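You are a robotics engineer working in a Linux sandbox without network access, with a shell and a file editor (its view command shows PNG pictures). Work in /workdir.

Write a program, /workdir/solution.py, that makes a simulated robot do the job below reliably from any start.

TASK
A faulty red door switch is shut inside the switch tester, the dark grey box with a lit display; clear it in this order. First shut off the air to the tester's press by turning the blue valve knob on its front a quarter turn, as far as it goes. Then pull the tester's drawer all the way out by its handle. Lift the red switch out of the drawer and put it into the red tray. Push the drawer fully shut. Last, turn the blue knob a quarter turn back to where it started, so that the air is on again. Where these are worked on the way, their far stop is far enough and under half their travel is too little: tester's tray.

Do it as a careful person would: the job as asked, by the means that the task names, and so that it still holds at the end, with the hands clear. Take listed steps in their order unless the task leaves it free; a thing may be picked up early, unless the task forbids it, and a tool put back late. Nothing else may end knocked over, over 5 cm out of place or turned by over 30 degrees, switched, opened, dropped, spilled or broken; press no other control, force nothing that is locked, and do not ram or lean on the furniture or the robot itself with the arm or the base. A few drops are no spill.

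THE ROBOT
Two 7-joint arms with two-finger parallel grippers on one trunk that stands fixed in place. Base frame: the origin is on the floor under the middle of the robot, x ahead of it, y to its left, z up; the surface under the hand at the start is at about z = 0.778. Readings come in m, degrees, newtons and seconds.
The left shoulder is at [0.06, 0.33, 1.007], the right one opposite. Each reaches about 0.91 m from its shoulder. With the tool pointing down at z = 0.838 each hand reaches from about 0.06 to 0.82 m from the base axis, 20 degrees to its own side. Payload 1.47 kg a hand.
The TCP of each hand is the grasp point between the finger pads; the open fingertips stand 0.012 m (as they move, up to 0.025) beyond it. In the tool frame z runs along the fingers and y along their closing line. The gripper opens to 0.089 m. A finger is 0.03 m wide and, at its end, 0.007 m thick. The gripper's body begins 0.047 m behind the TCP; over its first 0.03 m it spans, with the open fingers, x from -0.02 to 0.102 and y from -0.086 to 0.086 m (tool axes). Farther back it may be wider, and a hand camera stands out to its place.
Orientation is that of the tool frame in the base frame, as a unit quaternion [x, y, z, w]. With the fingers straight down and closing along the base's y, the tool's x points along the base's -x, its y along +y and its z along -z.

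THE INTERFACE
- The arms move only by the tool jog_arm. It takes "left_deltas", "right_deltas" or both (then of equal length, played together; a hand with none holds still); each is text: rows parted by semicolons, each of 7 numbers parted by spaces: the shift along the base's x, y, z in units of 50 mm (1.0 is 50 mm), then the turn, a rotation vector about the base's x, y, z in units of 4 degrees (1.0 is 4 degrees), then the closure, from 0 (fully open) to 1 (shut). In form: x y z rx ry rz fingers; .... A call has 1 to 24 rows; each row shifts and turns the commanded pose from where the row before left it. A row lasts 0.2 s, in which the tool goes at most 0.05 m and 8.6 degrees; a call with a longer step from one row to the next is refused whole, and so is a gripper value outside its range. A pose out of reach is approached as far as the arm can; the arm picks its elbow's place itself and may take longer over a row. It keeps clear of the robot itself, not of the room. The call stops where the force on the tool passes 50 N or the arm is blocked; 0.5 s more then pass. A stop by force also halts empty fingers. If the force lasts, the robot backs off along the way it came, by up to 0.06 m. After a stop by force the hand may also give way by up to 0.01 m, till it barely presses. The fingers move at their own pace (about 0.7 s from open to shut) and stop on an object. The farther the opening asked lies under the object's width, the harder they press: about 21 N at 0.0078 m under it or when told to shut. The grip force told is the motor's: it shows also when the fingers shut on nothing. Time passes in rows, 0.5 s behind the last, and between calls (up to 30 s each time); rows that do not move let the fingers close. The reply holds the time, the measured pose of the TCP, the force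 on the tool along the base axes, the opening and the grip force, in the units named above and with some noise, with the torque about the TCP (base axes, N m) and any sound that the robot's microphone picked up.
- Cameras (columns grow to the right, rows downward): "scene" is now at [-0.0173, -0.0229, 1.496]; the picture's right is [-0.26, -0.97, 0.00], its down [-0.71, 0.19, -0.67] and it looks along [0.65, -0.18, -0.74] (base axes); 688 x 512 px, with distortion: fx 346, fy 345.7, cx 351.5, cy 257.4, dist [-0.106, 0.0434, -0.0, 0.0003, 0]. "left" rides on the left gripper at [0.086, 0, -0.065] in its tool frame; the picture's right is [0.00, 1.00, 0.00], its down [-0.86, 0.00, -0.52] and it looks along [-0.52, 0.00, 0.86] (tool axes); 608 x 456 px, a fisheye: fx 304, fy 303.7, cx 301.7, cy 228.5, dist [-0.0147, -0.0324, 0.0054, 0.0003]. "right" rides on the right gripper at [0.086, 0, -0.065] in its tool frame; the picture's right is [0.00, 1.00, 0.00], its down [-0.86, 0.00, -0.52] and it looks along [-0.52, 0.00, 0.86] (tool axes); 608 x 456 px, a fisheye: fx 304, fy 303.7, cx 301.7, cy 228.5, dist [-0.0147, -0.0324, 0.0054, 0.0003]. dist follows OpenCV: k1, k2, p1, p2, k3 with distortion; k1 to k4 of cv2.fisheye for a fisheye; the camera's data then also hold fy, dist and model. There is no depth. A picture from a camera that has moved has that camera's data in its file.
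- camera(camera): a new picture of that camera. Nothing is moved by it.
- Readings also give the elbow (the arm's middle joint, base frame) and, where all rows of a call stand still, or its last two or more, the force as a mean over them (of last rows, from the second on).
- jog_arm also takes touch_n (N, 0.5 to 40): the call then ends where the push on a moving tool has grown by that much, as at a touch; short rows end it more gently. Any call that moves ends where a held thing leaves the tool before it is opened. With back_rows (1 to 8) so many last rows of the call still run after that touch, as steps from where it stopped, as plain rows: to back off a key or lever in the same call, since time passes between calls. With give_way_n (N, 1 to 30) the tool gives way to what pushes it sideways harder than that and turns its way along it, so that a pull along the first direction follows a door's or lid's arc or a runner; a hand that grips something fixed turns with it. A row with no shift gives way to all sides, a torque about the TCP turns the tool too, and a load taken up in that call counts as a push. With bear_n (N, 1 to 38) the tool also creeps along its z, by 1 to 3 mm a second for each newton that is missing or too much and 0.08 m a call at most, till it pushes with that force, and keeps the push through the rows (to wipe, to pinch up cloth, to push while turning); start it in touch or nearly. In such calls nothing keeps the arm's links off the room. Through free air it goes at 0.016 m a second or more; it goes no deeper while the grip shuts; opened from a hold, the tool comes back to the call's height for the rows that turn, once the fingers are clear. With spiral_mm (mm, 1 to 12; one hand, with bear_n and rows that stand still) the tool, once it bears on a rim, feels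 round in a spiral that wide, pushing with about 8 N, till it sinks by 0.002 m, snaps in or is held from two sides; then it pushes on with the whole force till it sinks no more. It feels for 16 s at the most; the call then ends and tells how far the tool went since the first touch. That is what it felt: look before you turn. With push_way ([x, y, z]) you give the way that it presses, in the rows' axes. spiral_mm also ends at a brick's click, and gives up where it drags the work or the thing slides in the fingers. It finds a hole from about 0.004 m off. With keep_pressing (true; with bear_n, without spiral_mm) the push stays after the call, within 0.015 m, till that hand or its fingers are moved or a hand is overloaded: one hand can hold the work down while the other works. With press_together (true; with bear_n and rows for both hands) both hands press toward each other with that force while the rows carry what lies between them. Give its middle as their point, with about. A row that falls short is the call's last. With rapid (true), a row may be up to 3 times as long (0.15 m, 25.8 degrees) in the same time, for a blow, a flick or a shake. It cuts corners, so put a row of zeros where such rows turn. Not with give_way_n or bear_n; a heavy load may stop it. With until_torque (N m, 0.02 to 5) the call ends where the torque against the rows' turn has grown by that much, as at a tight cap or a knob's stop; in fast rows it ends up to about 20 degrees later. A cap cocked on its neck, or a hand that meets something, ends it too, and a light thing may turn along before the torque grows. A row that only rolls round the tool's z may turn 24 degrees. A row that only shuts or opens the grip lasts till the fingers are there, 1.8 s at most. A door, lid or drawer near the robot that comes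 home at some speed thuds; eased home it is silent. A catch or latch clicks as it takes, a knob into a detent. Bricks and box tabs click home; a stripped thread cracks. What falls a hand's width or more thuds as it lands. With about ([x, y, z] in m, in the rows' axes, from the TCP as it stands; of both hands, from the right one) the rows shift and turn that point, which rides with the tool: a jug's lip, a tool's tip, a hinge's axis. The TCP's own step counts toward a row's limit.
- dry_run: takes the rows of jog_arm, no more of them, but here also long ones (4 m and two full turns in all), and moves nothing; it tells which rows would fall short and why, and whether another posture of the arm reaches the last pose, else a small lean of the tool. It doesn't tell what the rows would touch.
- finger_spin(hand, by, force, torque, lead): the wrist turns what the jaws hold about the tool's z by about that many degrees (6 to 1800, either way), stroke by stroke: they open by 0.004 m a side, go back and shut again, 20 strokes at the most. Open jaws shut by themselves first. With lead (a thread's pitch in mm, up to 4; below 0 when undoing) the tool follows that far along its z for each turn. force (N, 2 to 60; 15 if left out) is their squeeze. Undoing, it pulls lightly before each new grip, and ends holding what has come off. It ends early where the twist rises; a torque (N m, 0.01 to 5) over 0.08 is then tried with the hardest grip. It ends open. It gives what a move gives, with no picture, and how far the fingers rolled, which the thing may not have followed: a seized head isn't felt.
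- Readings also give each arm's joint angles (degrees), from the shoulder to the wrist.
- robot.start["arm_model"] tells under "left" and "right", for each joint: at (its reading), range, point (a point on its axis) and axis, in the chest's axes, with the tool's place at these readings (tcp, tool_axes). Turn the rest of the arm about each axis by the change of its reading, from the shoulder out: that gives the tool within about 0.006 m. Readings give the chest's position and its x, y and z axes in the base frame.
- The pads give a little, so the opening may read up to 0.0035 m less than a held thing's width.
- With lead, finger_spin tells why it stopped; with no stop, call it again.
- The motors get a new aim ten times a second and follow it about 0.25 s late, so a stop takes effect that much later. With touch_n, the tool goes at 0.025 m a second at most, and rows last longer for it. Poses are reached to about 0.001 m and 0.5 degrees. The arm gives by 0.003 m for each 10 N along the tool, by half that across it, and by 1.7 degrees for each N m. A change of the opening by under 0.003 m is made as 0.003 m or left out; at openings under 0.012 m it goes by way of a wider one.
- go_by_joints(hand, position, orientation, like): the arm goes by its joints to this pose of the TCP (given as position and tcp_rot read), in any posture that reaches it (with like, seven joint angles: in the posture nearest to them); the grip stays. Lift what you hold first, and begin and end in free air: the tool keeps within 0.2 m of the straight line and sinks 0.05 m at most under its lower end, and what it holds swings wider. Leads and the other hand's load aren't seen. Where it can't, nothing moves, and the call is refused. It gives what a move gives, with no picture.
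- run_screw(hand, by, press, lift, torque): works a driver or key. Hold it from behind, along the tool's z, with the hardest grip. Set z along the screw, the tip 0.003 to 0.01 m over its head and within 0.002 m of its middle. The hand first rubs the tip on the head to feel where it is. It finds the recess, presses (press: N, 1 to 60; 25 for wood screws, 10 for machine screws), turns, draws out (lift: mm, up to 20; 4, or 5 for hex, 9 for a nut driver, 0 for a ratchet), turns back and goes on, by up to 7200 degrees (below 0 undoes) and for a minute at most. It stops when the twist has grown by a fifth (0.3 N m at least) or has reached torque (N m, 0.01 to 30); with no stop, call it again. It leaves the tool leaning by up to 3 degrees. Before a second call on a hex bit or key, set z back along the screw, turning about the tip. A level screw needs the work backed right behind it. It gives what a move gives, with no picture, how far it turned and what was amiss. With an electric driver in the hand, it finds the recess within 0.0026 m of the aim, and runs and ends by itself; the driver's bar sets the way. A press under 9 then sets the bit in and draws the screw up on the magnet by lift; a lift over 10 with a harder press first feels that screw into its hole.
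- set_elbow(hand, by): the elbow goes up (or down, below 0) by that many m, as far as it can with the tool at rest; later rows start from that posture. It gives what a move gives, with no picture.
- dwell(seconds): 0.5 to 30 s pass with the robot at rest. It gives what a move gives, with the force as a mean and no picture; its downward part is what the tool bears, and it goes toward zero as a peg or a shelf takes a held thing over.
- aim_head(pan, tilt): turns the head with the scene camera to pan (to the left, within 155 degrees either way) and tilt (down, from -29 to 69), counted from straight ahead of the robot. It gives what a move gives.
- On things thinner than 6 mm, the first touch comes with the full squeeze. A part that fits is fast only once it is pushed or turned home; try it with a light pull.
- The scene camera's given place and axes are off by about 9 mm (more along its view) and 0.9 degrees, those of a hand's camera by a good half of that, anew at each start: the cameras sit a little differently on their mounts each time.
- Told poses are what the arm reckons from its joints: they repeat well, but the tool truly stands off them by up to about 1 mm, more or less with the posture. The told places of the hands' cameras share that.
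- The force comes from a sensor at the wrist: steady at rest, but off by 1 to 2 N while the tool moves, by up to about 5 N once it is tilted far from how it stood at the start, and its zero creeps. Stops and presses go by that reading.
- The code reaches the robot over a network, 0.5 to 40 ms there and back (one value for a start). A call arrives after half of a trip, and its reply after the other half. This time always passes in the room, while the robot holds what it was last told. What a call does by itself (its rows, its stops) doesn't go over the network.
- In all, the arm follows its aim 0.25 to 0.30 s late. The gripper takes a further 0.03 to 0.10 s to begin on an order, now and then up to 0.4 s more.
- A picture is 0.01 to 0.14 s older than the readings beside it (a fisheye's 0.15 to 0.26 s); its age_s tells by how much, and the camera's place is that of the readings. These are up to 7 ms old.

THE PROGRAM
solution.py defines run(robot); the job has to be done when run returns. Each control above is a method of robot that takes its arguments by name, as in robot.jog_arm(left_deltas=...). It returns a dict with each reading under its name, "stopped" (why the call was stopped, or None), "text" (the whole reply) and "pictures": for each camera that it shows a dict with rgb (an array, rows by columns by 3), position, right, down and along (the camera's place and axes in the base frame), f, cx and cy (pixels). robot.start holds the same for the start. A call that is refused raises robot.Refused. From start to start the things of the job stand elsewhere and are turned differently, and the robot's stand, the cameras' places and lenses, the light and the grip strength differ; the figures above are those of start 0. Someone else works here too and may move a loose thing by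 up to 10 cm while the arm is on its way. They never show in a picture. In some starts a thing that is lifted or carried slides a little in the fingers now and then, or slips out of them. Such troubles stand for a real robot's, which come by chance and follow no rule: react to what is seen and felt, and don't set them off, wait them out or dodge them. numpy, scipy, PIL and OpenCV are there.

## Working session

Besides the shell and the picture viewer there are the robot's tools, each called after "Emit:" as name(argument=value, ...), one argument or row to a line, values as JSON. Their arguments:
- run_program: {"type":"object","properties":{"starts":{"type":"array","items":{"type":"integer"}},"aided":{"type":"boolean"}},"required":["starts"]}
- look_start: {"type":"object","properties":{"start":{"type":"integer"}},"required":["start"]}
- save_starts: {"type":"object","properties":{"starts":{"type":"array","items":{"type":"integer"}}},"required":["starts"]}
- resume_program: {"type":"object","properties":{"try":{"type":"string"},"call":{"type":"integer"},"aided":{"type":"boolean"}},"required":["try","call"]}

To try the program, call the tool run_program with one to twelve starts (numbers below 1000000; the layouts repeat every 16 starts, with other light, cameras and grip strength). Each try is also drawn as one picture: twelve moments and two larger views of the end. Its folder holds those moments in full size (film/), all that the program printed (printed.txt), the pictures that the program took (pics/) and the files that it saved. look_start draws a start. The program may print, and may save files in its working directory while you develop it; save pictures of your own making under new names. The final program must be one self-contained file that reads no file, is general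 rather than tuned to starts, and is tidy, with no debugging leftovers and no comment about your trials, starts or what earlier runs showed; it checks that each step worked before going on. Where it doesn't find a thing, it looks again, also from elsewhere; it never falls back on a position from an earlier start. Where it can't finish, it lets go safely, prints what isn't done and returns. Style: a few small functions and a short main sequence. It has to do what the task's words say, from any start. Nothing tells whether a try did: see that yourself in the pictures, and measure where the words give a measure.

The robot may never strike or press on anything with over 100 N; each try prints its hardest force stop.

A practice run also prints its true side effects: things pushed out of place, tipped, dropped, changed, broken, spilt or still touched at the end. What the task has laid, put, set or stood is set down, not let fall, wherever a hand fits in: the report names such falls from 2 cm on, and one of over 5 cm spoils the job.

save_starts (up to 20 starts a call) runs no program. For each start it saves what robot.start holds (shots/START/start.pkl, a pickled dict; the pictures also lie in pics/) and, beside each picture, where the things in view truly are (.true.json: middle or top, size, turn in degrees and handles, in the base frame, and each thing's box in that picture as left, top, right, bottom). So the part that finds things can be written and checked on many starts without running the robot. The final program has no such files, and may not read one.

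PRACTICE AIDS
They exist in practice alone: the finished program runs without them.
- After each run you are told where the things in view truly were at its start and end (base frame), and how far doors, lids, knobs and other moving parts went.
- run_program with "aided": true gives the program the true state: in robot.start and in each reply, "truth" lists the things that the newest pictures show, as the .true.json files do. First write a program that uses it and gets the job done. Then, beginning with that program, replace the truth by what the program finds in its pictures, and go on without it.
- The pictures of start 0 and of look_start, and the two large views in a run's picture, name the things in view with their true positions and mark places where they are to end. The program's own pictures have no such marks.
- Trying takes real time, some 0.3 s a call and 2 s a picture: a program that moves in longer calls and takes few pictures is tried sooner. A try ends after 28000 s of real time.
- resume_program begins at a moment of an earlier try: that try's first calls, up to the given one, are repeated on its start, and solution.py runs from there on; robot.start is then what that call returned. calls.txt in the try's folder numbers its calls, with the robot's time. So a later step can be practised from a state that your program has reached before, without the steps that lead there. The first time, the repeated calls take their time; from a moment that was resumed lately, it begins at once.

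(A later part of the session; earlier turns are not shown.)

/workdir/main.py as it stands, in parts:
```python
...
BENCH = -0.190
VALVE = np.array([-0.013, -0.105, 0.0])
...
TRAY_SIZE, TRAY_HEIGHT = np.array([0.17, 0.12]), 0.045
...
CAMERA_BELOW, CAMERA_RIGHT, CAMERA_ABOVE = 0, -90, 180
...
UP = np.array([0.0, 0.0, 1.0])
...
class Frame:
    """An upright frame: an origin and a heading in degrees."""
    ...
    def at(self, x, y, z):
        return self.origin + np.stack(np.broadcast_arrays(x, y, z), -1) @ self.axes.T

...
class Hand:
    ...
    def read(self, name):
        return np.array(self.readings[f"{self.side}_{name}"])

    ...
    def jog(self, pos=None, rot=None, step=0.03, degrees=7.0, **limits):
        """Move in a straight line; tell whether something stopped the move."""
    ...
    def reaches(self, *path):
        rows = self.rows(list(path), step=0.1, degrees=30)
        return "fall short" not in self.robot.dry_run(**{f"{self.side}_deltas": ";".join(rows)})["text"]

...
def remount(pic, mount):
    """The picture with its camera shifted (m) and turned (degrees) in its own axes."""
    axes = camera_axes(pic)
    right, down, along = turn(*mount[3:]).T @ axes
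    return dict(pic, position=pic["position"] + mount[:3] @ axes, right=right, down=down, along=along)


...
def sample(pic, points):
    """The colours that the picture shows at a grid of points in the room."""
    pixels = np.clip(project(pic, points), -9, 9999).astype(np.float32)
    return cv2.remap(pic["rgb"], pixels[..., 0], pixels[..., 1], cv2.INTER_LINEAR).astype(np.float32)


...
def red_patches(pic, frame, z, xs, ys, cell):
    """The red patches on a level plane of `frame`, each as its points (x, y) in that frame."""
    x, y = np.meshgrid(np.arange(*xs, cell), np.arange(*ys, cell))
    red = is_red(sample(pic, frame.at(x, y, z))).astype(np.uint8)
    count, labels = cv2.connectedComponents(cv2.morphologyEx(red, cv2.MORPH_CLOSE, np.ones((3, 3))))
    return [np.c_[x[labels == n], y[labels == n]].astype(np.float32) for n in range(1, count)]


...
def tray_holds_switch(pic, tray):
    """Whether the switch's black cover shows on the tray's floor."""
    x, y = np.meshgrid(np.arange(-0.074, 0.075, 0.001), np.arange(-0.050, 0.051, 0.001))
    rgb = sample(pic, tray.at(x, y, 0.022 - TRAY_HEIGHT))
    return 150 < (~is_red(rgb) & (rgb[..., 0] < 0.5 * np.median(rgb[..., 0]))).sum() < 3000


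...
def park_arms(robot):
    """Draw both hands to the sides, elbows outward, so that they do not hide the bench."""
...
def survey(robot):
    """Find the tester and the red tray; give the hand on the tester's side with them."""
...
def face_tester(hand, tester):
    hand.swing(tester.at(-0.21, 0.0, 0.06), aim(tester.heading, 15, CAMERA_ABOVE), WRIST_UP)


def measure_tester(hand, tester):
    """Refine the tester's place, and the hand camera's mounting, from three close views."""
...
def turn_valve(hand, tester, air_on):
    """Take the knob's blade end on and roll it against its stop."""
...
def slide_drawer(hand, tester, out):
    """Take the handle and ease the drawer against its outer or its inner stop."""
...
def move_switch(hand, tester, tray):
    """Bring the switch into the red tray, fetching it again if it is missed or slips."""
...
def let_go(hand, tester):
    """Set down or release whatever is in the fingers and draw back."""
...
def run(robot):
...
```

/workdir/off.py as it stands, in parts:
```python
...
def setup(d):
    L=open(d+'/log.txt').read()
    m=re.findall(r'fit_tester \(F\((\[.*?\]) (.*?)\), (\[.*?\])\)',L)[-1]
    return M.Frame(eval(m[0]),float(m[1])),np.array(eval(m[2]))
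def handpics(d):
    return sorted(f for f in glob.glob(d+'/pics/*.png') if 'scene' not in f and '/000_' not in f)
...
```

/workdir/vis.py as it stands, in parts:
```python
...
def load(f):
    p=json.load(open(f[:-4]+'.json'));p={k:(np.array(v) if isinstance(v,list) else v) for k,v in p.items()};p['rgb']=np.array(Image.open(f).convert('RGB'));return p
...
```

```bash
cd /workdir && wc main.py && sed -n 1,330p main.py
```

```text
  608  3510 27250 main.py
"""Clear the faulty red switch out of the switch tester, with the air shut off meanwhile."""
from contextlib import suppress
from itertools import product

import cv2
import numpy as np
from scipy.optimize import least_squares
from scipy.spatial.transform import Rotation

# The tester's frame, in m: origin on its front in the middle of the row of controls,
# x into the tester, y to the left, z up.
BENCH = -0.190
VALVE = np.array([-0.013, -0.105, 0.0])
HANDLE = np.array([-0.041, 0.0, -0.110])
DRAWER_TRAVEL = 0.190
# What stands in the hand's way with the drawer out, as boxes: least and most x, y and z.
OBSTACLES = np.array([
    [(-1.0, 0.5), (-1.0, 1.0), (-0.3, BENCH)],  # bench
    [(0.0, 0.3), (-0.15, -0.063), (BENCH, 0.1)],  # housing, right of the drawer
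    [(0.0, 0.3), (0.063, 0.15), (BENCH, 0.1)],  # left of it
    [(0.0, 0.3), (-0.15, 0.15), (-0.04, 0.1)],  # over it
    [(-0.026, 0.0), (-0.13, 0.13), (-0.022, 0.022)],  # knobs and buttons
    [(-0.194, 0.1), (-0.047, 0.047), (-0.142, -0.133)],  # the drawer's floor
    [(-0.094, -0.056), (-0.046, 0.021), (-0.133, -0.105)],  # its green nest
    [(-0.198, -0.190), (-0.066, 0.066), (-0.148, -0.082)],  # its front
    [(-0.237, -0.198), (-0.042, 0.042), (-0.115, -0.105)]])  # its handle
# Patches on the front, in mm: right, down, width, height, colour. The MARKS are flat.
PANEL_GREY = (75, 82, 95)
MARKS = [(-50, -46, 120, 31, (5, 25, 10)), (75, -46, 74, 30, (25, 8, 5)),
         (-105, 90, 67, 51, (185, 160, 30))]
MARKS += [(u, 30, 57, 11, (165, 170, 170)) for u in (-105, -35, 35, 105)]
TRIM = [(-50, -46, 102, 20, (130, 190, 150)), (75, -46, 64, 15, (170, 140, 90)),
        (0, 62, 130, 46, (15, 15, 15)), (-105, 4, 24, 22, (170, 40, 35)),
        (-35, 2, 20, 20, (45, 150, 80)), (35, 2, 20, 20, (190, 160, 35)),
        (105, 4, 24, 22, (35, 70, 170))]

BENCH_HEIGHT = 0.778
TRAY_SIZE, TRAY_HEIGHT = np.array([0.17, 0.12]), 0.045
BLADE_WIDTH, HANDLE_WIDTH, SWITCH_WIDTH = (0.005, 0.012), (0.006, 0.014), (0.012, 0.06)
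FULL_OPENING, FINGERTIP = 0.089, 0.023
# The fingers, the gripper's body and the wrist, as boxes in the tool's frame.
HAND_SHAPE = np.array([[(-0.015, 0.015), (-0.047, 0.047), (-0.047, 0.022)],
                       [(-0.02, 0.102), (-0.086, 0.086), (-0.077, -0.047)],
                       [(-0.04, 0.1), (-0.06, 0.06), (-0.2, -0.077)]])
CAMERA_BELOW, CAMERA_RIGHT, CAMERA_ABOVE = 0, -90, 180
# Rough joint angles that select an arm's posture.
ELBOW_OUT = [55, -60, -25, 110, -30, 125, -160]
WRIST_UP = [0, 0, 0, 140, 0, -40, 0]
WRIST_DOWN = [20, 0, 20, 100, 0, 80, -140]
UP = np.array([0.0, 0.0, 1.0])


class Failed(Exception):
    """A step could not be done."""


def turn(x=0.0, y=0.0, z=0.0):
    return Rotation.from_rotvec([x, y, z], degrees=True).as_matrix()


def aim(heading, pitch, roll):
    """Tool axes with the fingers pointing along `heading`, `pitch` degrees below level."""
    return turn(z=heading) @ turn(y=pitch + 90) @ turn(z=roll)


def wrap(angle, period):
    return (angle + period / 2) % period - period / 2


class Frame:
    """An upright frame: an origin and a heading in degrees."""

    def __init__(self, origin, heading):
        self.origin, self.heading = np.array(origin, float), heading
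        self.axes = turn(z=heading)

    def at(self, x, y, z):
        return self.origin + np.stack(np.broadcast_arrays(x, y, z), -1) @ self.axes.T

    def front(self, right_mm, down_mm):
        return self.at(0.0, -right_mm / 1000, -down_mm / 1000)

    def local(self, point):
        return (point - self.origin) @ self.axes


class Hand:
    """One arm with its gripper and its camera."""

    def __init__(self, robot, side, readings):
        self.robot, self.side, self.readings = robot, side, readings
        self.opening, self.mount = FULL_OPENING, np.zeros(6)

    def read(self, name):
        return np.array(self.readings[f"{self.side}_{name}"])

    @property
    def pos(self):
        return self.read("position")

    @property
    def rot(self):
        return Rotation.from_quat(self.read("tcp_rot")).as_matrix()

    def rows(self, path, step=0.03, degrees=7.0):
        """Rows that lead in straight lines through the poses of `path`."""
        rows, closure = [], 1 - self.opening / FULL_OPENING
        for (pos0, rot0), (pos1, rot1) in zip([(self.pos, self.rot)] + path, path):
            shift = pos1 - pos0
            spin = Rotation.from_matrix(rot1 @ rot0.T).as_rotvec(degrees=True)
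            n = 1 + int(max(np.linalg.norm(shift) / step, np.linalg.norm(spin) / degrees))
            rows += [" ".join(f"{v:.4f}" for v in (*shift / n / 0.05, *spin / n / 4, closure))] * n
        return rows

    def jog(self, pos=None, rot=None, step=0.03, degrees=7.0, **limits):
        """Move in a straight line; tell whether something stopped the move."""
        goal = (self.pos if pos is None else pos, self.rot if rot is None else rot)
        rows = self.rows([goal], step, degrees)
        for i in range(0, len(rows), 24):
            deltas = {f"{self.side}_deltas": ";".join(rows[i:i + 24])}
            self.readings = self.robot.jog_arm(**deltas, **limits)
            if self.readings["stopped"]:
                return True
        return False

    def move(self, pos, rot=None, **options):
        """Move through free air; the hand has to arrive."""
        self.jog(pos, rot, **options)
        if np.linalg.norm(self.pos - pos) > 0.008:
            raise Failed(f"the hand did not get to {np.round(pos, 3)}")

    def swing(self, pos, rot, posture):
        self.readings = self.robot.go_by_joints(
            hand=self.side, position=pos.tolist(),
            orientation=Rotation.from_matrix(rot).as_quat().tolist(), like=posture)

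    def reaches(self, *path):
        rows = self.rows(list(path), step=0.1, degrees=30)
        return "fall short" not in self.robot.dry_run(**{f"{self.side}_deltas": ";".join(rows)})["text"]

    def grip(self, opening):
        self.opening = opening
        self.jog()

    def holds(self, least, most):
        return self.opening == 0 and least < self.read("grip_width") < most

    def grip_fixed(self):
        """Shut the fingers on something fixed and move to where they no longer strain it."""
        before = self.read("contact_force")
        self.grip(0)
        self.jog()
        strain = (self.read("contact_force") - before) @ self.rot[:, 1]
        if abs(strain) > 3:
            self.jog(self.pos + 0.00015 * strain * self.rot[:, 1])

    def picture(self):
        self.readings = self.robot.dwell(seconds=0.6)
        return self.robot.camera(camera=self.side)["pictures"][self.side]

    def look(self):
        return remount(self.picture(), self.mount)


# ---------------------------------------------------------------- seeing

def camera_axes(pic):
    return np.array([pic["right"], pic["down"], pic["along"]])


def remount(pic, mount):
    """The picture with its camera shifted (m) and turned (degrees) in its own axes."""
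    axes = camera_axes(pic)
    right, down, along = turn(*mount[3:]).T @ axes
    return dict(pic, position=pic["position"] + mount[:3] @ axes, right=right, down=down, along=along)


def project(pic, points):
    x, y, z = np.moveaxis((points - pic["position"]) @ camera_axes(pic).T, -1, 0)
    k = pic["dist"]
    if pic["model"] == "fisheye":
        r = np.hypot(x, y) + 1e-9
        a = np.minimum(np.arctan2(r, z), 1.5)
        scale = a * np.polyval([k[3], k[2], k[1], k[0], 1], a * a) / r
        u, v = x * scale, y * scale
    else:
        x, y = x / np.maximum(z, 0.02), y / np.maximum(z, 0.02)
        r2 = x * x + y * y
        scale = np.polyval([k[4], k[1], k[0], 1], r2)
        u = x * scale + 2 * k[2] * x * y + k[3] * (r2 + 2 * x * x)
        v = y * scale + 2 * k[3] * x * y + k[2] * (r2 + 2 * y * y)
    return np.stack([u * pic["f"] + pic["cx"], v * pic["fy"] + pic["cy"]], -1)


def sample(pic, points):
    """The colours that the picture shows at a grid of points in the room."""
    pixels = np.clip(project(pic, points), -9, 9999).astype(np.float32)
    return cv2.remap(pic["rgb"], pixels[..., 0], pixels[..., 1], cv2.INTER_LINEAR).astype(np.float32)


def is_red(rgb):
    r, g, b = np.moveaxis(rgb, -1, 0)
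    return (r > 45) & (r > 1.7 * np.maximum(g, b)) & (g - b < 0.22 * r)


def is_blue(rgb):
    r, g, b = np.moveaxis(rgb, -1, 0)
    return (b > 35) & (b > 1.7 * r) & (b > 1.4 * g)


def search_front(pic, xs, y, span_mm, headings):
    """Slide a sketch of the tester's front over upright planes; give the best place or None."""
    u, v = np.meshgrid(np.arange(-140, 141, 4), np.arange(-85, 146, 4))
    sketch = np.full(u.shape + (3,), PANEL_GREY, np.float32)
    for right, down, width, height, colour in MARKS + TRIM:
        sketch[(abs(u - right) <= width / 2) & (abs(v - down) <= height / 2)] = colour
    sketch = cv2.GaussianBlur(sketch, (0, 0), 1)
    u, v = np.meshgrid(np.arange(-140 - span_mm, 141 + span_mm, 4), np.arange(-125, 186, 4))
    best, found = 0.65, None
    for plane in (Frame([x, y, BENCH_HEIGHT - BENCH], h) for x in xs for h in headings):
        view = cv2.GaussianBlur(sample(pic, plane.front(u, v)), (0, 0), 0.8)
        _, score, _, (i, j) = cv2.minMaxLoc(cv2.matchTemplate(view, sketch, cv2.TM_CCOEFF_NORMED))
        if score > best:
            best, found = score, Frame(plane.front(4 * i - span_mm, 4 * j - 40), plane.heading)
    return found


def find_mark(pic, tester, mark, reach):
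    """The pixel of a mark's middle, sought within `reach` mm of where it is expected, or None."""
    right, down, width, height, colour = mark
    u, v = np.meshgrid(*(np.arange(-(s // 2) - 5 - reach, s // 2 + 6 + reach) for s in (width, height)))
    inside = np.minimum(width / 2 - abs(u), height / 2 - abs(v))[reach:-reach, reach:-reach]
    blend = np.clip(inside / 1.5 + 0.5, 0, 1)[..., None]
    sketch = (blend * colour + (1 - blend) * PANEL_GREY).astype(np.float32)
    border = (inside < (4 if height > 20 else height)).astype(np.float32)
    scores = cv2.matchTemplate(sample(pic, tester.front(right + u, down + v)), sketch,
                               cv2.TM_CCOEFF_NORMED, mask=border)
    scores = np.nan_to_num(scores, posinf=0, neginf=0)
    _, score, _, (i, j) = cv2.minMaxLoc(scores)
    if score < 0.7 or min(i, j) == 0 or max(i, j) == 2 * reach:
        return None
    du, dv = ((a - c) / (2 * (a - 2 * b + c) - 1e-9) for a, b, c in (scores[j, i - 1:i + 2], scores[j - 1:j + 2, i]))
    return project(pic, tester.front(right + i + du - reach, down + j + dv - reach))


def fit_tester(pics, tester, mount):
    """Fit the tester's place and the hand camera's mounting error to the marks in `pics`."""
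    def misfit(x):
        frame, views = Frame(x[:3], x[3]), [remount(pic, x[4:]) for pic in pics]
        pixels = [2 * (project(views[i], frame.front(*mark[:2])) - pixel) for i, mark, pixel in seen]
        return np.concatenate(pixels + [x[4:] / [0.005, 0.005, 0.008, 0.5, 0.5, 0.5]])

    for reach in (14, 6, 4):
        seen = [(i, mark, find_mark(remount(pic, mount), tester, mark, reach))
                for i, pic in enumerate(pics) for mark in MARKS]
        seen = [item for item in seen if item[2] is not None]
        if len(seen) < 3 * len(pics):
            raise Failed("too few of the labels on the tester's front are seen")
        x = least_squares(misfit, np.r_[tester.origin, tester.heading, mount], loss="soft_l1", x_scale="jac").x
        tester, mount = Frame(x[:3], x[3]), x[4:]
    return tester, mount


def red_patches(pic, frame, z, xs, ys, cell):
    """The red patches on a level plane of `frame`, each as its points (x, y) in that frame."""
    x, y = np.meshgrid(np.arange(*xs, cell), np.arange(*ys, cell))
    red = is_red(sample(pic, frame.at(x, y, z))).astype(np.uint8)
    count, labels = cv2.connectedComponents(cv2.morphologyEx(red, cv2.MORPH_CLOSE, np.ones((3, 3))))
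    return [np.c_[x[labels == n], y[labels == n]].astype(np.float32) for n in range(1, count)]


def find_tray(pic, tester):
    """The frame of the red tray's rim, x along its length, and whether all of it shows; or None."""
    patches = red_patches(pic, tester, BENCH + TRAY_HEIGHT, (-0.85, 0.0), (-0.7, 0.7), 0.002)
    points = max(patches, key=len, default=[])
    if len(points) * 0.002 ** 2 < 0.2 * TRAY_SIZE.prod():
        return None, False
    middle, size, angle = cv2.minAreaRect(points)
    excess = np.sort(size)[::-1] - TRAY_SIZE
    tray = Frame(tester.at(*middle, BENCH + TRAY_HEIGHT), tester.heading + angle + 90 * (size[0] < size[1]))
    return tray, excess.min() > -0.012 and excess.max() < 0.035


def find_switch(pics, tester):
    """The top of the red switch body, where two pictures' lines of sight to it meet; or None."""
    def sight_lines(pic):
        patches = red_patches(pic, tester, -0.12, (-0.7, 0.1), (-0.45, 0.45), 0.001)
        return [tester.at(*points.mean(0), -0.12) - pic["position"]
                for points in patches if 60 < len(points) < 1400]

    best, found = 0.006, None
    first, second = (pic["position"] for pic in pics)
    for a, b in product(*map(sight_lines, pics)):
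        s, t = np.linalg.lstsq(np.c_[a, -b], second - first, rcond=None)[0]
        apart, point = np.linalg.norm(first + s * a - second - t * b), first + s * a
        x, _, z = tester.local(point)
        if apart < best and x < 0.05 and BENCH < z < -0.05:
            best, found = apart, point
    return found


def cover_beside(pics, body):
    """The frame of the black cover on the red body, x toward the body; None if it is unclear."""
    along = np.r_[-0.033, -0.029, np.linspace(-0.021, 0.021, 15), 0.029, 0.033]
    x, y = np.meshgrid(np.linspace(-0.004, 0.005, 5), along)
    best, found = 0.55, None
    for heading, side in product(range(-180, 180, 4), (-1, 1)):
        cover = Frame(Frame(body, heading).at(-0.018, side * 0.010, 0.003), heading)
        light = np.mean([np.log(sample(pic, cover.at(x, y, 0.0)).max(-1) + 20) for pic in pics], (0, 2))
        contrast = min(light[:2].mean(), light[-2:].mean()) - light[2:-2].mean()
        if contrast > best:
            best, found = contrast, cover
    return found


def tray_is_at(pic, tray):
    """Whether nothing but red, and the dark of the fingers and the cover, shows inside the rim."""
    rgb = sample(pic, tray.at(*np.meshgrid(np.arange(-0.074, 0.075, 0.002), np.arange(-0.048, 0.049, 0.002)), 0.0))
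    red = is_red(rgb)
    return red.mean() > 0.4 and (~red & (rgb.max(-1) > 90)).mean() < 0.04


def tray_holds_switch(pic, tray):
    """Whether the switch's black cover shows on the tray's floor."""
    x, y = np.meshgrid(np.arange(-0.074, 0.075, 0.001), np.arange(-0.050, 0.051, 0.001))
    rgb = sample(pic, tray.at(x, y, 0.022 - TRAY_HEIGHT))
    return 150 < (~is_red(rgb) & (rgb[..., 0] < 0.5 * np.median(rgb[..., 0]))).sum() < 3000


def valve_shows(pic, tester, air_on):
```

```bash
cd /workdir && sed -n 330,760p main.py
```

```text
def valve_shows(pic, tester, air_on):
    """Whether the knob's blade is seen level (air on) or upright (air off)."""
    def blue_ends(y, z):
        depth, along = np.meshgrid([-0.023, -0.021, -0.019], [-0.015, -0.013, 0.013, 0.015])
        blue = is_blue(sample(pic, tester.at(depth, VALVE[1] + y * along, z * along)))
        return min(blue[:2].mean(), blue[2:].mean())

    return (blue_ends(1, 0) - blue_ends(0, 1)) * (1 if air_on else -1) > 0.25


# ---------------------------------------------------------------- doing

def park_arms(robot):
    """Draw both hands to the sides, elbows outward, so that they do not hide the bench."""
    for side, y in (("left", 0.45), ("right", -0.45)):
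        hand, place = Hand(robot, side, robot.start), np.array([0.25, y, 1.2])
        hand.jog(place)
        with suppress(robot.Refused):
            hand.swing(place, hand.rot, ELBOW_OUT)


def survey(robot):
    """Find the tester and the red tray; give the hand on the tester's side with them."""
    tester = None
    views = [("scene", pan, tilt) for pan, tilt in ((0, 45), (20, 50), (-20, 50), (0, 32))]
    for camera, pan, tilt in views + [("left", 0, 45), ("right", 0, 45)]:
        robot.aim_head(pan=pan, tilt=tilt)
        readings = robot.dwell(seconds=0.5)
        pic = robot.camera(camera=camera)["pictures"][camera]
        tester = tester or search_front(pic, np.arange(0.55, 1.15, 0.015), 0.0, 700, (0, -15, 15))
        tray = tester and find_tray(pic, tester)[0]
        if tray:
            return Hand(robot, "left" if tester.origin[1] > 0 else "right", readings), tester, tray
    raise Failed("the red tray was not found" if tester else "the tester was not found")


def face_tester(hand, tester):
    hand.swing(tester.at(-0.21, 0.0, 0.06), aim(tester.heading, 15, CAMERA_ABOVE), WRIST_UP)


def measure_tester(hand, tester):
    """Refine the tester's place, and the hand camera's mounting, from three close views."""
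    face_tester(hand, tester)
    for y in (0.0, 0.05, -0.05):
        hand.move(tester.at(-0.21, y, 0.06))
        pics = [hand.picture()]
        found = search_front(pics[0], tester.origin[0] + np.arange(-0.08, 0.08, 0.01), tester.origin[1], 100,
                             tester.heading + np.array([0, -7, 7]))
        if found:
            break
    else:
        raise Failed("the hand camera does not see the tester")
    tester, hand.mount = fit_tester(pics, found, hand.mount)
    for place, pitch, roll in (((-0.16, 0.0, 0.03), 35, CAMERA_ABOVE), ((-0.14, -0.03, 0.0), 10, CAMERA_RIGHT),
                               ((-0.11, VALVE[1], 0.0), 0, CAMERA_RIGHT)):
        hand.move(tester.at(*place), aim(tester.heading, pitch, roll))
        pics.append(hand.picture())
        tester, hand.mount = fit_tester(pics, tester, hand.mount)
    return tester


def turn_valve(hand, tester, air_on):
    """Take the knob's blade end on and roll it against its stop."""
    ahead, sense = tester.axes[:, 0], 1 if air_on else -1
    start = aim(tester.heading, 0, CAMERA_ABOVE if air_on else CAMERA_RIGHT)
    grasp = tester.at(*VALVE) - (FINGERTIP + 0.002) * ahead
    for _ in range(3):
        hand.opening = 0.034
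        hand.move(grasp - 0.07 * ahead, start)
        hand.move(grasp - 0.025 * ahead, start, step=0.015)
        hand.jog(grasp, start, step=0.005, touch_n=6)
        hand.grip_fixed()
        rolled = 0.0
        if hand.holds(*BLADE_WIDTH):
            for torque in (0.35, 0.6):
                hand.jog(rot=start @ turn(z=sense * 97), degrees=4.2, until_torque=torque)
                rolled = sense * Rotation.from_matrix(start.T @ hand.rot).as_rotvec(degrees=True)[2]
                if rolled > 87:
                    break
        hand.grip(0.034)
        hand.move(grasp - 0.075 * ahead, step=0.015)
        if rolled > 87 and valve_shows(hand.look(), tester, air_on):
            return
    raise Failed("the knob did not turn to its stop")


def slide_drawer(hand, tester, out):
    """Take the handle and ease the drawer against its outer or its inner stop."""
    rot, ahead = aim(tester.heading, 33, CAMERA_RIGHT), tester.axes[:, 0]
    shut = tester.at(*HANDLE) - 0.007 * rot[:, 2]
    drawn, goal, way = (0.0, DRAWER_TRAVEL, -ahead) if out else (DRAWER_TRAVEL, 0.0, ahead)
    for _ in range(5):
        hand.opening = 0.036
        hand.move(shut - drawn * ahead - 0.045 * rot[:, 2], rot)
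        hand.jog(shut - drawn * ahead, rot, step=0.005, touch_n=6)
        hand.grip_fixed()
        stopped = hand.holds(*HANDLE_WIDTH) and hand.jog(
            hand.pos + (abs(goal - drawn) + 0.02) * way, step=0.01, touch_n=12)
        drawn = (shut - hand.pos) @ ahead
        done = stopped and hand.holds(*HANDLE_WIDTH) and abs(goal - drawn) < 0.004
        if done:
            hand.jog(hand.pos + 0.0015 * way)
        hand.grip(0.036)
        hand.move(hand.pos - 0.04 * rot[:, 2], step=0.015)
        if done:
            hand.move(hand.pos + 0.11 * UP)
            return
        drawn = max(drawn - 0.012, 0.0)
    raise Failed("the drawer did not get to its stop")


def locate_switch(hand, tester):
    """Look for the switch in pairs of views, first in the drawer, then farther out on the bench."""
    for x, y, z, pitch in ((-0.10, 0.0, 0.03, 65), (-0.11, 0.0, 0.05, 90), (-0.25, 0.0, 0.06, 85),
                           (-0.12, 0.12, 0.06, 85), (-0.12, -0.12, 0.06, 85), (-0.38, 0.0, 0.08, 88)):
        pics = []
        for aside in (0.04, -0.04):
            hand.jog(tester.at(x, y + aside, z), aim(tester.heading, pitch, CAMERA_BELOW))
            pics.append(hand.look())
        body = find_switch(pics, tester)
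        if body is not None:
            return body, cover_beside(pics, body)
    raise Failed("the red switch was not found")


def is_clear(tester, pos, rot):
    """Whether the hand in this pose keeps 3 mm off the tester and the bench."""
    axes, sizes = tester.axes.T @ rot, np.ptp(OBSTACLES, axis=2)
    for part in HAND_SHAPE:
        apart, size = OBSTACLES.mean(2) - tester.local(pos + rot @ part.mean(1)), np.ptp(part, axis=1)
        gaps = np.c_[abs(apart) - (sizes + abs(axes) @ size) / 2,
                     abs(apart @ axes) - (sizes @ abs(axes) + size) / 2]
        if gaps.max(1).min() < 0.003:
            return False
    return True


def clear_way(tester, target, rot):
    """The clear grasp nearest to `target`: how far off, and the places above, at and lifted."""
    shifts = np.mgrid[-14:15:2, -20:21:10, 0:13:2].reshape(3, -1).T / 1000
    costs = np.linalg.norm(shifts * [1, 1, 3], axis=1)
    for n in np.argsort(costs):
        pos = target.at(*shifts[n]) - FINGERTIP * rot[:, 2]
        if is_clear(tester, pos, rot):
            above = pos + (tester.origin[2] - 0.01 - pos[2]) / rot[2, 2] * rot[:, 2]
            lifted = pos + 0.04 * UP - 0.004 * rot[:, 2]
            if all(is_clear(tester, p, rot) for p in (lifted, *np.linspace(above, pos, 5))):
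                return costs[n], (above, pos, lifted)
    return None, None


def plan_grasp(hand, tester, body, cover):
    """The best way within reach to take the switch, by its cover's ends or else by its body."""
    ways = []
    for swivel, pitch in product(range(-90, 91, 15), (88, 78, 66, 61, 56, 52)):
        heading = tester.heading + swivel
        by_cover = cover is not None and abs(wrap(heading - cover.heading, 180)) <= 12
        target = Frame(cover.at(0.004, 0.0, -0.011) if by_cover else body - 0.008 * UP, heading)
        rot = aim(heading, pitch, CAMERA_BELOW)
        off, places = clear_way(tester, target, rot)
        if places:
            ways.append((off + 0.0001 * abs(swivel) - 0.0005 * pitch - 0.015 * by_cover, rot, places))
    for _, rot, places in sorted(ways, key=lambda way: way[0]):
        if hand.reaches(*((pos, rot) for pos in places)):
            return rot, places
    raise Failed("the red switch lies out of reach")


def pick_switch(hand, tester):
    """Take the switch and lift it over the drawer's front; tell whether it is in the fingers."""
    hand.opening = FULL_OPENING
    rot, (above, pos, lifted) = plan_grasp(hand, tester, *locate_switch(hand, tester))
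    hand.opening = 0.078
    hand.move(above, rot)
    hand.move(pos - min(0.07, np.linalg.norm(above - pos)) * rot[:, 2], rot, step=0.02)
    hand.jog(pos, rot, step=0.005, touch_n=5)
    hand.grip(0)
    if not hand.holds(*SWITCH_WIDTH) or hand.jog(lifted, step=0.005, touch_n=12):
        hand.grip(0.078)
        hand.jog(lifted, step=0.01)
    hand.jog(above, step=0.015)
    return hand.holds(*SWITCH_WIDTH)


def tray_grip(hand, tester, tray):
    """Tool axes, within reach, with the fingers' closing line well along the tray's length."""
    along = wrap(tray.heading + 90 - tester.heading, 180)
    for slack in (20, 40, 60, 90):
        for offset in (along, along - 180 * np.sign(along)):
            rot = aim(tester.heading + np.sign(offset) * max(abs(offset) - slack, 0), 82, CAMERA_BELOW)
            if abs(offset) - slack < 75 and hand.reaches((tray.origin + 0.14 * UP, rot), (tray.origin - 0.02 * UP, rot)):
                return rot
    raise Failed("the red tray is out of reach")


def view_tray(hand, tester, tray):
    """Go over the tray until all of it is seen; give its frame and the hand's last picture."""
    for dx, dy, dz in ((0, 0, 0), (0, 0, 0), (0, 0, 0.05), (-0.06, 0, 0.1), (0, 0.1, 0.1), (0, -0.1, 0.1)):
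        rot = tray_grip(hand, tester, tray)
        hand.jog(tray.origin + [dx, dy, 0.14 + dz] + 0.03 * rot[:, 0], rot, step=0.025)
        pic = hand.look()
        seen, whole = find_tray(pic, tester)
        tray = seen or tray
        if whole:
            return tray, pic
    raise Failed("the red tray was lost from sight")


def set_down(hand, floor):
    """Lower the switch until it touches, let go and lift the hand."""
    hand.jog(np.r_[hand.pos[:2], floor + FINGERTIP - 0.003], step=0.004, touch_n=3)
    hand.grip(hand.read("grip_width") + 0.016)
    hand.jog(hand.pos + 0.07 * UP, step=0.015)


def place_switch(hand, tester, tray):
    """Carry the switch to the tray and set it down there; give the tray's newest place."""
    for _ in range(4):
        tray, _ = view_tray(hand, tester, tray)
        if not hand.holds(*SWITCH_WIDTH):
            break
        hand.jog(tray.origin + 0.06 * UP, tray_grip(hand, tester, tray), step=0.02)
        if not hand.holds(*SWITCH_WIDTH):
            break
        if tray_is_at(hand.look(), tray):
            set_down(hand, tray.origin[2] - TRAY_HEIGHT)
            break
    return tray


def move_switch(hand, tester, tray):
    """Bring the switch into the red tray, fetching it again if it is missed or slips."""
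    hand.opening = FULL_OPENING
    hand.swing(tester.at(-0.17, 0.0, 0.04), aim(tester.heading, 65, CAMERA_BELOW), WRIST_DOWN)
    for _ in range(5):
        if pick_switch(hand, tester):
            tray = place_switch(hand, tester, tray)
            if hand.holds(*SWITCH_WIDTH):
                raise Failed("the red tray does not stay in place")
            hand.opening = FULL_OPENING
            tray, pic = view_tray(hand, tester, tray)
            if tray_holds_switch(pic, tray):
                return
    raise Failed("the red switch could not be brought into the tray")


def let_go(hand, tester):
    """Set down or release whatever is in the fingers and draw back."""
    if hand.holds(*SWITCH_WIDTH):
        set_down(hand, tester.origin[2] + BENCH)
    else:
        hand.grip(max(hand.opening, 0.036))
        hand.jog(hand.pos - 0.06 * hand.rot[:, 2], step=0.015)


def run(robot):
    to_do = ["shut off the air", "pull the drawer out", "put the red switch into the red tray",
             "push the drawer shut", "turn the air on"]
    hand = tester = None
    try:
        park_arms(robot)
        hand, tester, tray = survey(robot)
        tester = measure_tester(hand, tester)
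        turn_valve(hand, tester, air_on=False)
        to_do.pop(0)
        slide_drawer(hand, tester, out=True)
        to_do.pop(0)
        move_switch(hand, tester, tray)
        to_do.pop(0)
        face_tester(hand, tester)
        slide_drawer(hand, tester, out=False)
        to_do.pop(0)
        turn_valve(hand, tester, air_on=True)
        to_do.pop(0)
        hand.jog(tester.at(-0.21, -0.05, 0.06))
    except (Failed, robot.Refused) as trouble:
        print(f"Stopped: {trouble}. Not done: {', '.join(to_do)}.")
        if hand:
            let_go(hand, tester)
```

```bash
cd /workdir && ls runs | tail -8; cat dbg.py; cat off.py | head -60; awk 'length>110{print FILENAME": "FNR": "length}' main.py; python3 -m pyflakes main.py 2>&1 | head
```

```text
013_start44
013_start46
013_start47
013_start61
015_start108
015_start204
015_start208
015_start44


def _log(*a):
    with open('log.txt','a') as f: print(*a,file=f)
def _fmt(r):
    if isinstance(r,Frame): return 'F(%s %.1f)'%(np.round(r.origin,4).tolist(),r.heading)
    if isinstance(r,tuple): return '('+', '.join(map(_fmt,r))+')'
    if isinstance(r,(dict,Hand)): return '.'
    if isinstance(r,np.ndarray): return str(np.round(r,3).tolist()) if r.size<7 else 'R(%.0f,%.0f)'%(np.degrees(np.arctan2(r[1,2],r[0,2])),np.degrees(np.arcsin(-r[2,2])))
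    return str(r)
def _wrap(n):
    f=globals()[n]
    def g(*a,**k):
        r=f(*a,**k);_log('>>',n,_fmt(r));return r
    globals()[n]=g
for _n in 'survey fit_tester measure_tester turn_valve valve_shows slide_drawer find_switch cover_beside plan_grasp find_tray tray_is_at tray_holds_switch pick_switch place_switch'.split():
    if _n in globals(): _wrap(_n)
_jog=Hand.jog
def _j(s,pos=None,rot=None,**k):
    r=_jog(s,pos,rot,**k);l=s.readings
    _log('t',l['clock'],s.pos.tolist(),None if pos is None else np.round((s.pos-pos)*1e3,1).tolist(),'F',s.read('contact_force').tolist(),'T',s.read('ft_torque').tolist(),'w',s.read('grip_width'),'q',np.round(s.read('joint angles')).astype(int).tolist(),(l['stopped'] or '')[:130],l.get('heard',''))
    return r
Hand.jog=_j
import re,glob,sys,numpy as np
import main as M
from vis import load
def setup(d):
    L=open(d+'/log.txt').read()
    m=re.findall(r'fit_tester \(F\((\[.*?\]) (.*?)\), (\[.*?\])\)',L)[-1]
    return M.Frame(eval(m[0]),float(m[1])),np.array(eval(m[2]))
def handpics(d):
    return sorted(f for f in glob.glob(d+'/pics/*.png') if 'scene' not in f and '/000_' not in f)
if __name__=='__main__':
  for d in sorted(glob.glob('runs/00[89]_*')+glob.glob('runs/010_*')):
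    T,m=setup(d);fs=handpics(d)[5:7]
    P=[M.remount(load(f),m) for f in fs]
    b=M.find_switch(P,T);c=M.cover_beside(P,b)
    print(d,np.round(T.local(b)*1e3,1),c and (np.round(T.local(c.origin)*1e3,1),c.heading))
main.py: 242: 117
main.py: 259: 111
main.py: 318: 115
main.py: 383: 111
main.py: 520: 121
python3.13: No module named pyflakes
```

```bash
cd /workdir && cat off3.py | head -50; cat off4.py | head -50; ls runs/013* | head -30
```

```text
from off import *
import cv2
from PIL import Image
def stats(pic,tray):
    x, y = np.meshgrid(np.arange(-0.074, 0.075, 0.001), np.arange(-0.050, 0.051, 0.001))
    rgb=M.sample(pic, tray.at(x, y, 0.022 - M.TRAY_HEIGHT));red=rgb[...,0]
    notred=~M.is_red(rgb)&(red<0.5*np.median(red))
    return rgb,[int((red<k*np.median(red)).sum()) for k in (.3,.4,.5)],int(notred.sum()),int((red<1.5*rgb[...,1]).sum()),int(np.median(red))
ims=[]
items=[(d,handpics(d)[9]) for d in sorted(glob.glob('runs/00[89]_*')+glob.glob('runs/010_*'))]
items+=[('runs/012_start38','runs/012_start38/pics/097_right.png'),('runs/012_start41','runs/012_start41/pics/146_right.png'),('runs/012_start40','runs/012_start40/pics/076_left.png'),('runs/012_start41','runs/012_start41/pics/077_right.png'),('runs/011_start33','runs/011_start33/pics/077_left.png'),('runs/011_start45','runs/011_start45/pics/080_left.png')]
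for d,f in items:
    T,m=setup(d);p=M.remount(load(f),m);tray,w=M.find_tray(p,T)
    rgb,*r=stats(p,tray);print(d,w,*r);ims.append(rgb)
Image.fromarray(np.vstack([np.hstack(ims[i:i+6]) for i in range(0,30,6)]).astype('u1')).resize((1341,757)).save('pics/v.png')
from off import *
np.set_printoptions(suppress=True,precision=2,linewidth=200)
for d in sorted(glob.glob('runs/00[89]_*')+glob.glob('runs/010_*')):
    T,m=setup(d);fs=handpics(d);P=[M.remount(load(f),m) for f in fs]
    tray,w=M.find_tray(P[7],T)
    rgb=M.sample(P[8], tray.at(*np.meshgrid(np.arange(-0.074, 0.075, 0.002), np.arange(-0.048, 0.049, 0.002)), 0.0));red=M.is_red(rgb)
    br=rgb.max(-1)>90;ratio=rgb[...,0]/np.maximum(rgb[...,1:].max(-1),1)
    b=M.find_switch(P[5:7],T)
    s=M.sample(P[5],M.Frame(b,0).at(*np.meshgrid(np.arange(-.005,.006,.001),np.arange(-.005,.006,.001)),0.)).reshape(-1,3)
    v=[]
    for p,on in ((P[4],0),(P[10],1)):
        def be(y,z):
            depth, along = np.meshgrid([-0.023, -0.021, -0.019], [-0.015, -0.013, 0.013, 0.015])
            c=M.sample(p, T.at(depth, M.VALVE[1] + y * along, z * along));blue = M.is_blue(c)
            return min(blue[:2].mean(), blue[2:].mean())
        v+=[be(1,0),be(0,1)]
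    print(d[9:].ljust(12),'red %.2f other %.3f'%(red.mean(),(~red&br).mean()),np.percentile(ratio[br],[1,10,50]),'body',np.median(s,0),'valve',np.array(v))
runs/013_start42:
calls.txt
film
film.png
log.txt
pics
printed.txt
solution.py

runs/013_start43:
calls.txt
film
film.png
log.txt
pics
printed.txt
solution.py

runs/013_start44:
calls.txt
film
film.png
log.txt
pics
printed.txt
solution.py

runs/013_start46:
calls.txt
film
```

```bash
cd /workdir && cat > off5.py <<'E'
from off import *
import cv2
def fill(pic,T):
    ps=M.red_patches(pic,T,M.BENCH+M.TRAY_HEIGHT,(-0.85,0.0),(-0.7,0.7),0.002)
    p=max(ps,key=len,default=[])
    if len(p)*4e-6<0.2*M.TRAY_SIZE.prod(): return None
    mid,size,ang=cv2.minAreaRect(p)
    ex=np.sort(size)[::-1]-M.TRAY_SIZE
    return round(cv2.contourArea(cv2.convexHull(p))/np.prod(size),3),np.round(ex*1e3).tolist(),bool(ex.min()>-0.012 and ex.max()<0.035)
for d in sorted(glob.glob('runs/00[89]_*')+glob.glob('runs/010_*')):
    T,m=setup(d);fs=handpics(d)
    print(d,[fill(M.remount(load(fs[i]),m),T) for i in (7,9)])
for d in ['runs/013_start47','runs/013_start46','runs/013_start43']:
    T,m=setup(d);fs=handpics(d)
    for f in fs[7:]: print(f,fill(M.remount(load(f),m),T))
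E
python3 off5.py
```

```text
runs/008_start16 [(np.float64(0.956), [-2.0, 12.0], True), (np.float64(0.975), [-3.0, 8.0], True)]
runs/008_start17 [(np.float64(0.915), [-2.0, 9.0], True), (np.float64(0.974), [-2.0, 6.0], True)]
runs/008_start18 [(np.float64(0.979), [-3.0, 3.0], True), (np.float64(0.974), [-4.0, 6.0], True)]
runs/008_start19 [(np.float64(0.972), [-3.0, 7.0], True), (np.float64(0.976), [-4.0, 6.0], True)]
runs/008_start21 [(np.float64(0.963), [-2.0, 8.0], True), (np.float64(0.973), [-3.0, 8.0], True)]
runs/008_start22 [(np.float64(0.948), [-4.0, 10.0], True), (np.float64(0.975), [-4.0, 7.0], True)]
runs/009_start23 [(np.float64(0.972), [-2.0, 9.0], True), (np.float64(0.973), [-3.0, 8.0], True)]
runs/009_start24 [(np.float64(0.934), [-0.0, 18.0], True), (np.float64(0.976), [-1.0, 7.0], True)]
runs/009_start25 [(np.float64(0.923), [-3.0, 15.0], True), (np.float64(0.975), [-4.0, 4.0], True)]
runs/009_start26 [(np.float64(0.95), [-2.0, 16.0], True), (np.float64(0.974), [-2.0, 8.0], True)]
runs/009_start27 [(np.float64(0.933), [-2.0, 13.0], True), (np.float64(0.966), [-2.0, 11.0], True)]
runs/009_start29 [(np.float64(0.932), [-1.0, 14.0], True), (np.float64(0.977), [-1.0, 7.0], True)]
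runs/009_start30 [(np.float64(0.969), [-3.0, 7.0], True), (np.float64(0.967), [-3.0, 9.0], True)]
runs/009_start31 [(np.float64(0.972), [-4.0, 5.0], True), (np.float64(0.968), [-4.0, 8.0], True)]
runs/010_start1003 [(np.float64(0.947), [-4.0, 12.0], True), (np.float64(0.966), [-3.0, 9.0], True)]
runs/010_start123461 [(np.float64(0.935), [-3.0, 19.0], True), (np.float64(0.972), [-3.0, 8.0], True)]
runs/010_start20417 [(np.float64(0.98), [-3.0, 4.0], True), (np.float64(0.977), [-3.0, 7.0], True)]
runs/010_start250008 [(np.float64(0.978), [-3.0, 6.0], True), (np.float64(0.977), [-4.0, 7.0], True)]
runs/010_start400015 [(np.float64(0.963), [-2.0, 10.0], True), (np.float64(0.97), [-3.0, 8.0], True)]
runs/010_start5210 [(np.float64(0.972), [-2.0, 8.0], True), (np.float64(0.97), [-2.0, 10.0], True)]
runs/010_start654322 [(np.float64(0.981), [-3.0, 3.0], True), (np.float64(0.973), [-3.0, 7.0], True)]
runs/010_start77734 [(np.float64(0.977), [-3.0, 5.0], True), (np.float64(0.974), [-3.0, 8.0], True)]
runs/010_start800109 [(np.float64(0.962), [-2.0, 11.0], True), (np.float64(0.974), [-2.0, 7.0], True)]
runs/010_start999996 [(np.float64(0.947), [-3.0, 15.0], True), (np.float64(0.967), [-2.0, 10.0], True)]
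runs/013_start47/pics/069_left.png None
runs/013_start47/pics/072_left.png None
runs/013_start47/pics/086_left.png (np.float64(0.725), [24.0, -3.0], True)
runs/013_start47/pics/090_left.png (np.float64(0.879), [-5.0, 4.0], True)
runs/013_start47/pics/095_left.png (np.float64(0.904), [-2.0, 8.0], True)
runs/013_start47/pics/099_left.png (np.float64(0.97), [-4.0, 7.0], True)
runs/013_start47/pics/107_left.png (np.float64(0.965), [-3.0, 9.0], True)
runs/013_start47/pics/132_left.png None
runs/013_start46/pics/071_left.png None
runs/013_start46/pics/074_left.png None
runs/013_start46/pics/088_left.png (np.float64(0.774), [0.0, 18.0], True)
runs/013_start46/pics/093_left.png (np.float64(0.983), [-5.0, -3.0], True)
runs/013_start46/pics/097_left.png (np.float64(0.981), [-3.0, 1.0], True)
runs/013_start46/pics/102_left.png (np.float64(0.892), [-4.0, 4.0], True)
runs/013_start46/pics/110_left.png (np.float64(0.971), [-3.0, 8.0], True)
runs/013_start46/pics/134_left.png None
runs/013_start43/pics/068_left.png None
runs/013_start43/pics/072_left.png None
runs/013_start43/pics/086_left.png (np.float64(0.98), [-4.0, -2.0], True)
runs/013_start43/pics/090_left.png (np.float64(0.854), [-7.0, 12.0], True)
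runs/013_start43/pics/095_left.png (np.float64(0.959), [-4.0, 15.0], True)
runs/013_start43/pics/099_left.png (np.float64(0.899), [-7.0, 6.0], True)
runs/013_start43/pics/107_left.png (np.float64(0.963), [-4.0, 10.0], True)
runs/013_start43/pics/132_left.png None
```

```bash
cd /workdir && cp main.py main_v2.py && python3 - <<'E'
s=open('main.py').read()
def rep(a,b):
    global s
    assert s.count(a)==1,(s.count(a),a)
    s=s.replace(a,b)
rep('''    du, dv = ((a - c) / (2 * (a - 2 * b + c) - 1e-9) for a, b, c in (scores[j, i - 1:i + 2], scores[j - 1:j + 2, i]))
''','''    du, dv = ((a - c) / (2 * (a - 2 * b + c) - 1e-9)
              for a, b, c in (scores[j, i - 1:i + 2], scores[j - 1:j + 2, i]))
''')
rep('''        x = least_squares(misfit, np.r_[tester.origin, tester.heading, mount], loss="soft_l1", x_scale="jac").x
''','''        guess = np.r_[tester.origin, tester.heading, mount]
        x = least_squares(misfit, guess, loss="soft_l1", x_scale="jac").x
''')
rep('''    rgb = sample(pic, tray.at(*np.meshgrid(np.arange(-0.074, 0.075, 0.002), np.arange(-0.048, 0.049, 0.002)), 0.0))
''','''    x, y = np.meshgrid(np.arange(-0.074, 0.075, 0.002), np.arange(-0.048, 0.049, 0.002))
    rgb = sample(pic, tray.at(x, y, 0.0))
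''')
rep('''    for place, pitch, roll in (((-0.16, 0.0, 0.03), 35, CAMERA_ABOVE), ((-0.14, -0.03, 0.0), 10, CAMERA_RIGHT),
                               ((-0.11, VALVE[1], 0.0), 0, CAMERA_RIGHT)):
''','''    for place, pitch, roll in (((-0.16, 0.0, 0.03), 35, CAMERA_ABOVE),
                               ((-0.14, -0.03, 0.0), 10, CAMERA_RIGHT),
                               ((-0.11, VALVE[1], 0.0), 0, CAMERA_RIGHT)):
''')
rep('from three close views.','from four close views.')
rep('''            if abs(offset) - slack < 75 and hand.reaches((tray.origin + 0.14 * UP, rot), (tray.origin - 0.02 * UP, rot)):
''','''            way_down = [(tray.origin + height * UP, rot) for height in (0.14, -0.02)]
            if abs(offset) - slack < 75 and hand.reaches(*way_down):
''')
rep('''    tray = Frame(tester.at(*middle, BENCH + TRAY_HEIGHT), tester.heading + angle + 90 * (size[0] < size[1]))
    return tray, excess.min() > -0.012 and excess.max() < 0.035
''','''    filled = cv2.contourArea(cv2.convexHull(points)) / np.prod(size)
    tray = Frame(tester.at(*middle, BENCH + TRAY_HEIGHT), tester.heading + angle + 90 * (size[0] < size[1]))
    return tray, excess.min() > -0.012 and excess.max() < 0.035 and filled > 0.83
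''')
rep('''            if tray_holds_switch(pic, tray):
                return
''','''            if tray_holds_switch(pic, tray):
                face_tester(hand, tester)
                return
''')
rep('''def face_tester(hand, tester):
''','''def face_tester(hand, tester):
    """Bring the hand before the controls, in the posture for working them."""
''')
i=s.index('def run(robot):')
s=s[:i]+'''def run(robot):
    to_do = {"shut off the air": lambda: turn_valve(hand, tester, air_on=False),
             "pull the drawer out": lambda: slide_drawer(hand, tester, out=True),
             "put the red switch into the red tray": lambda: move_switch(hand, tester, tray),
             "push the drawer shut": lambda: slide_drawer(hand, tester, out=False),
             "turn the air on": lambda: turn_valve(hand, tester, air_on=True)}
    hand = None
    try:
        park_arms(robot)
        hand, tester, tray = survey(robot)
        tester = measure_tester(hand, tester)
        for name, step in list(to_do.items()):
            step()
            del to_do[name]
        hand.jog(tester.at(-0.21, -0.05, 0.06))
    except (Failed, robot.Refused) as trouble:
        if hand:
            with suppress(robot.Refused):
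                let_go(hand, tester)
        print(f"Stopped: {trouble}. Not done: {', '.join(to_do)}.")
'''
open('main.py','w').write(s)
E
awk 'length>110{print FILENAME": "FNR": "length}' main.py; python3 -c "import main" && cp main.py solution.py && md5sum solution.py
```

```text
421049ac89e24f9911b873b8741b9cf9  solution.py
```

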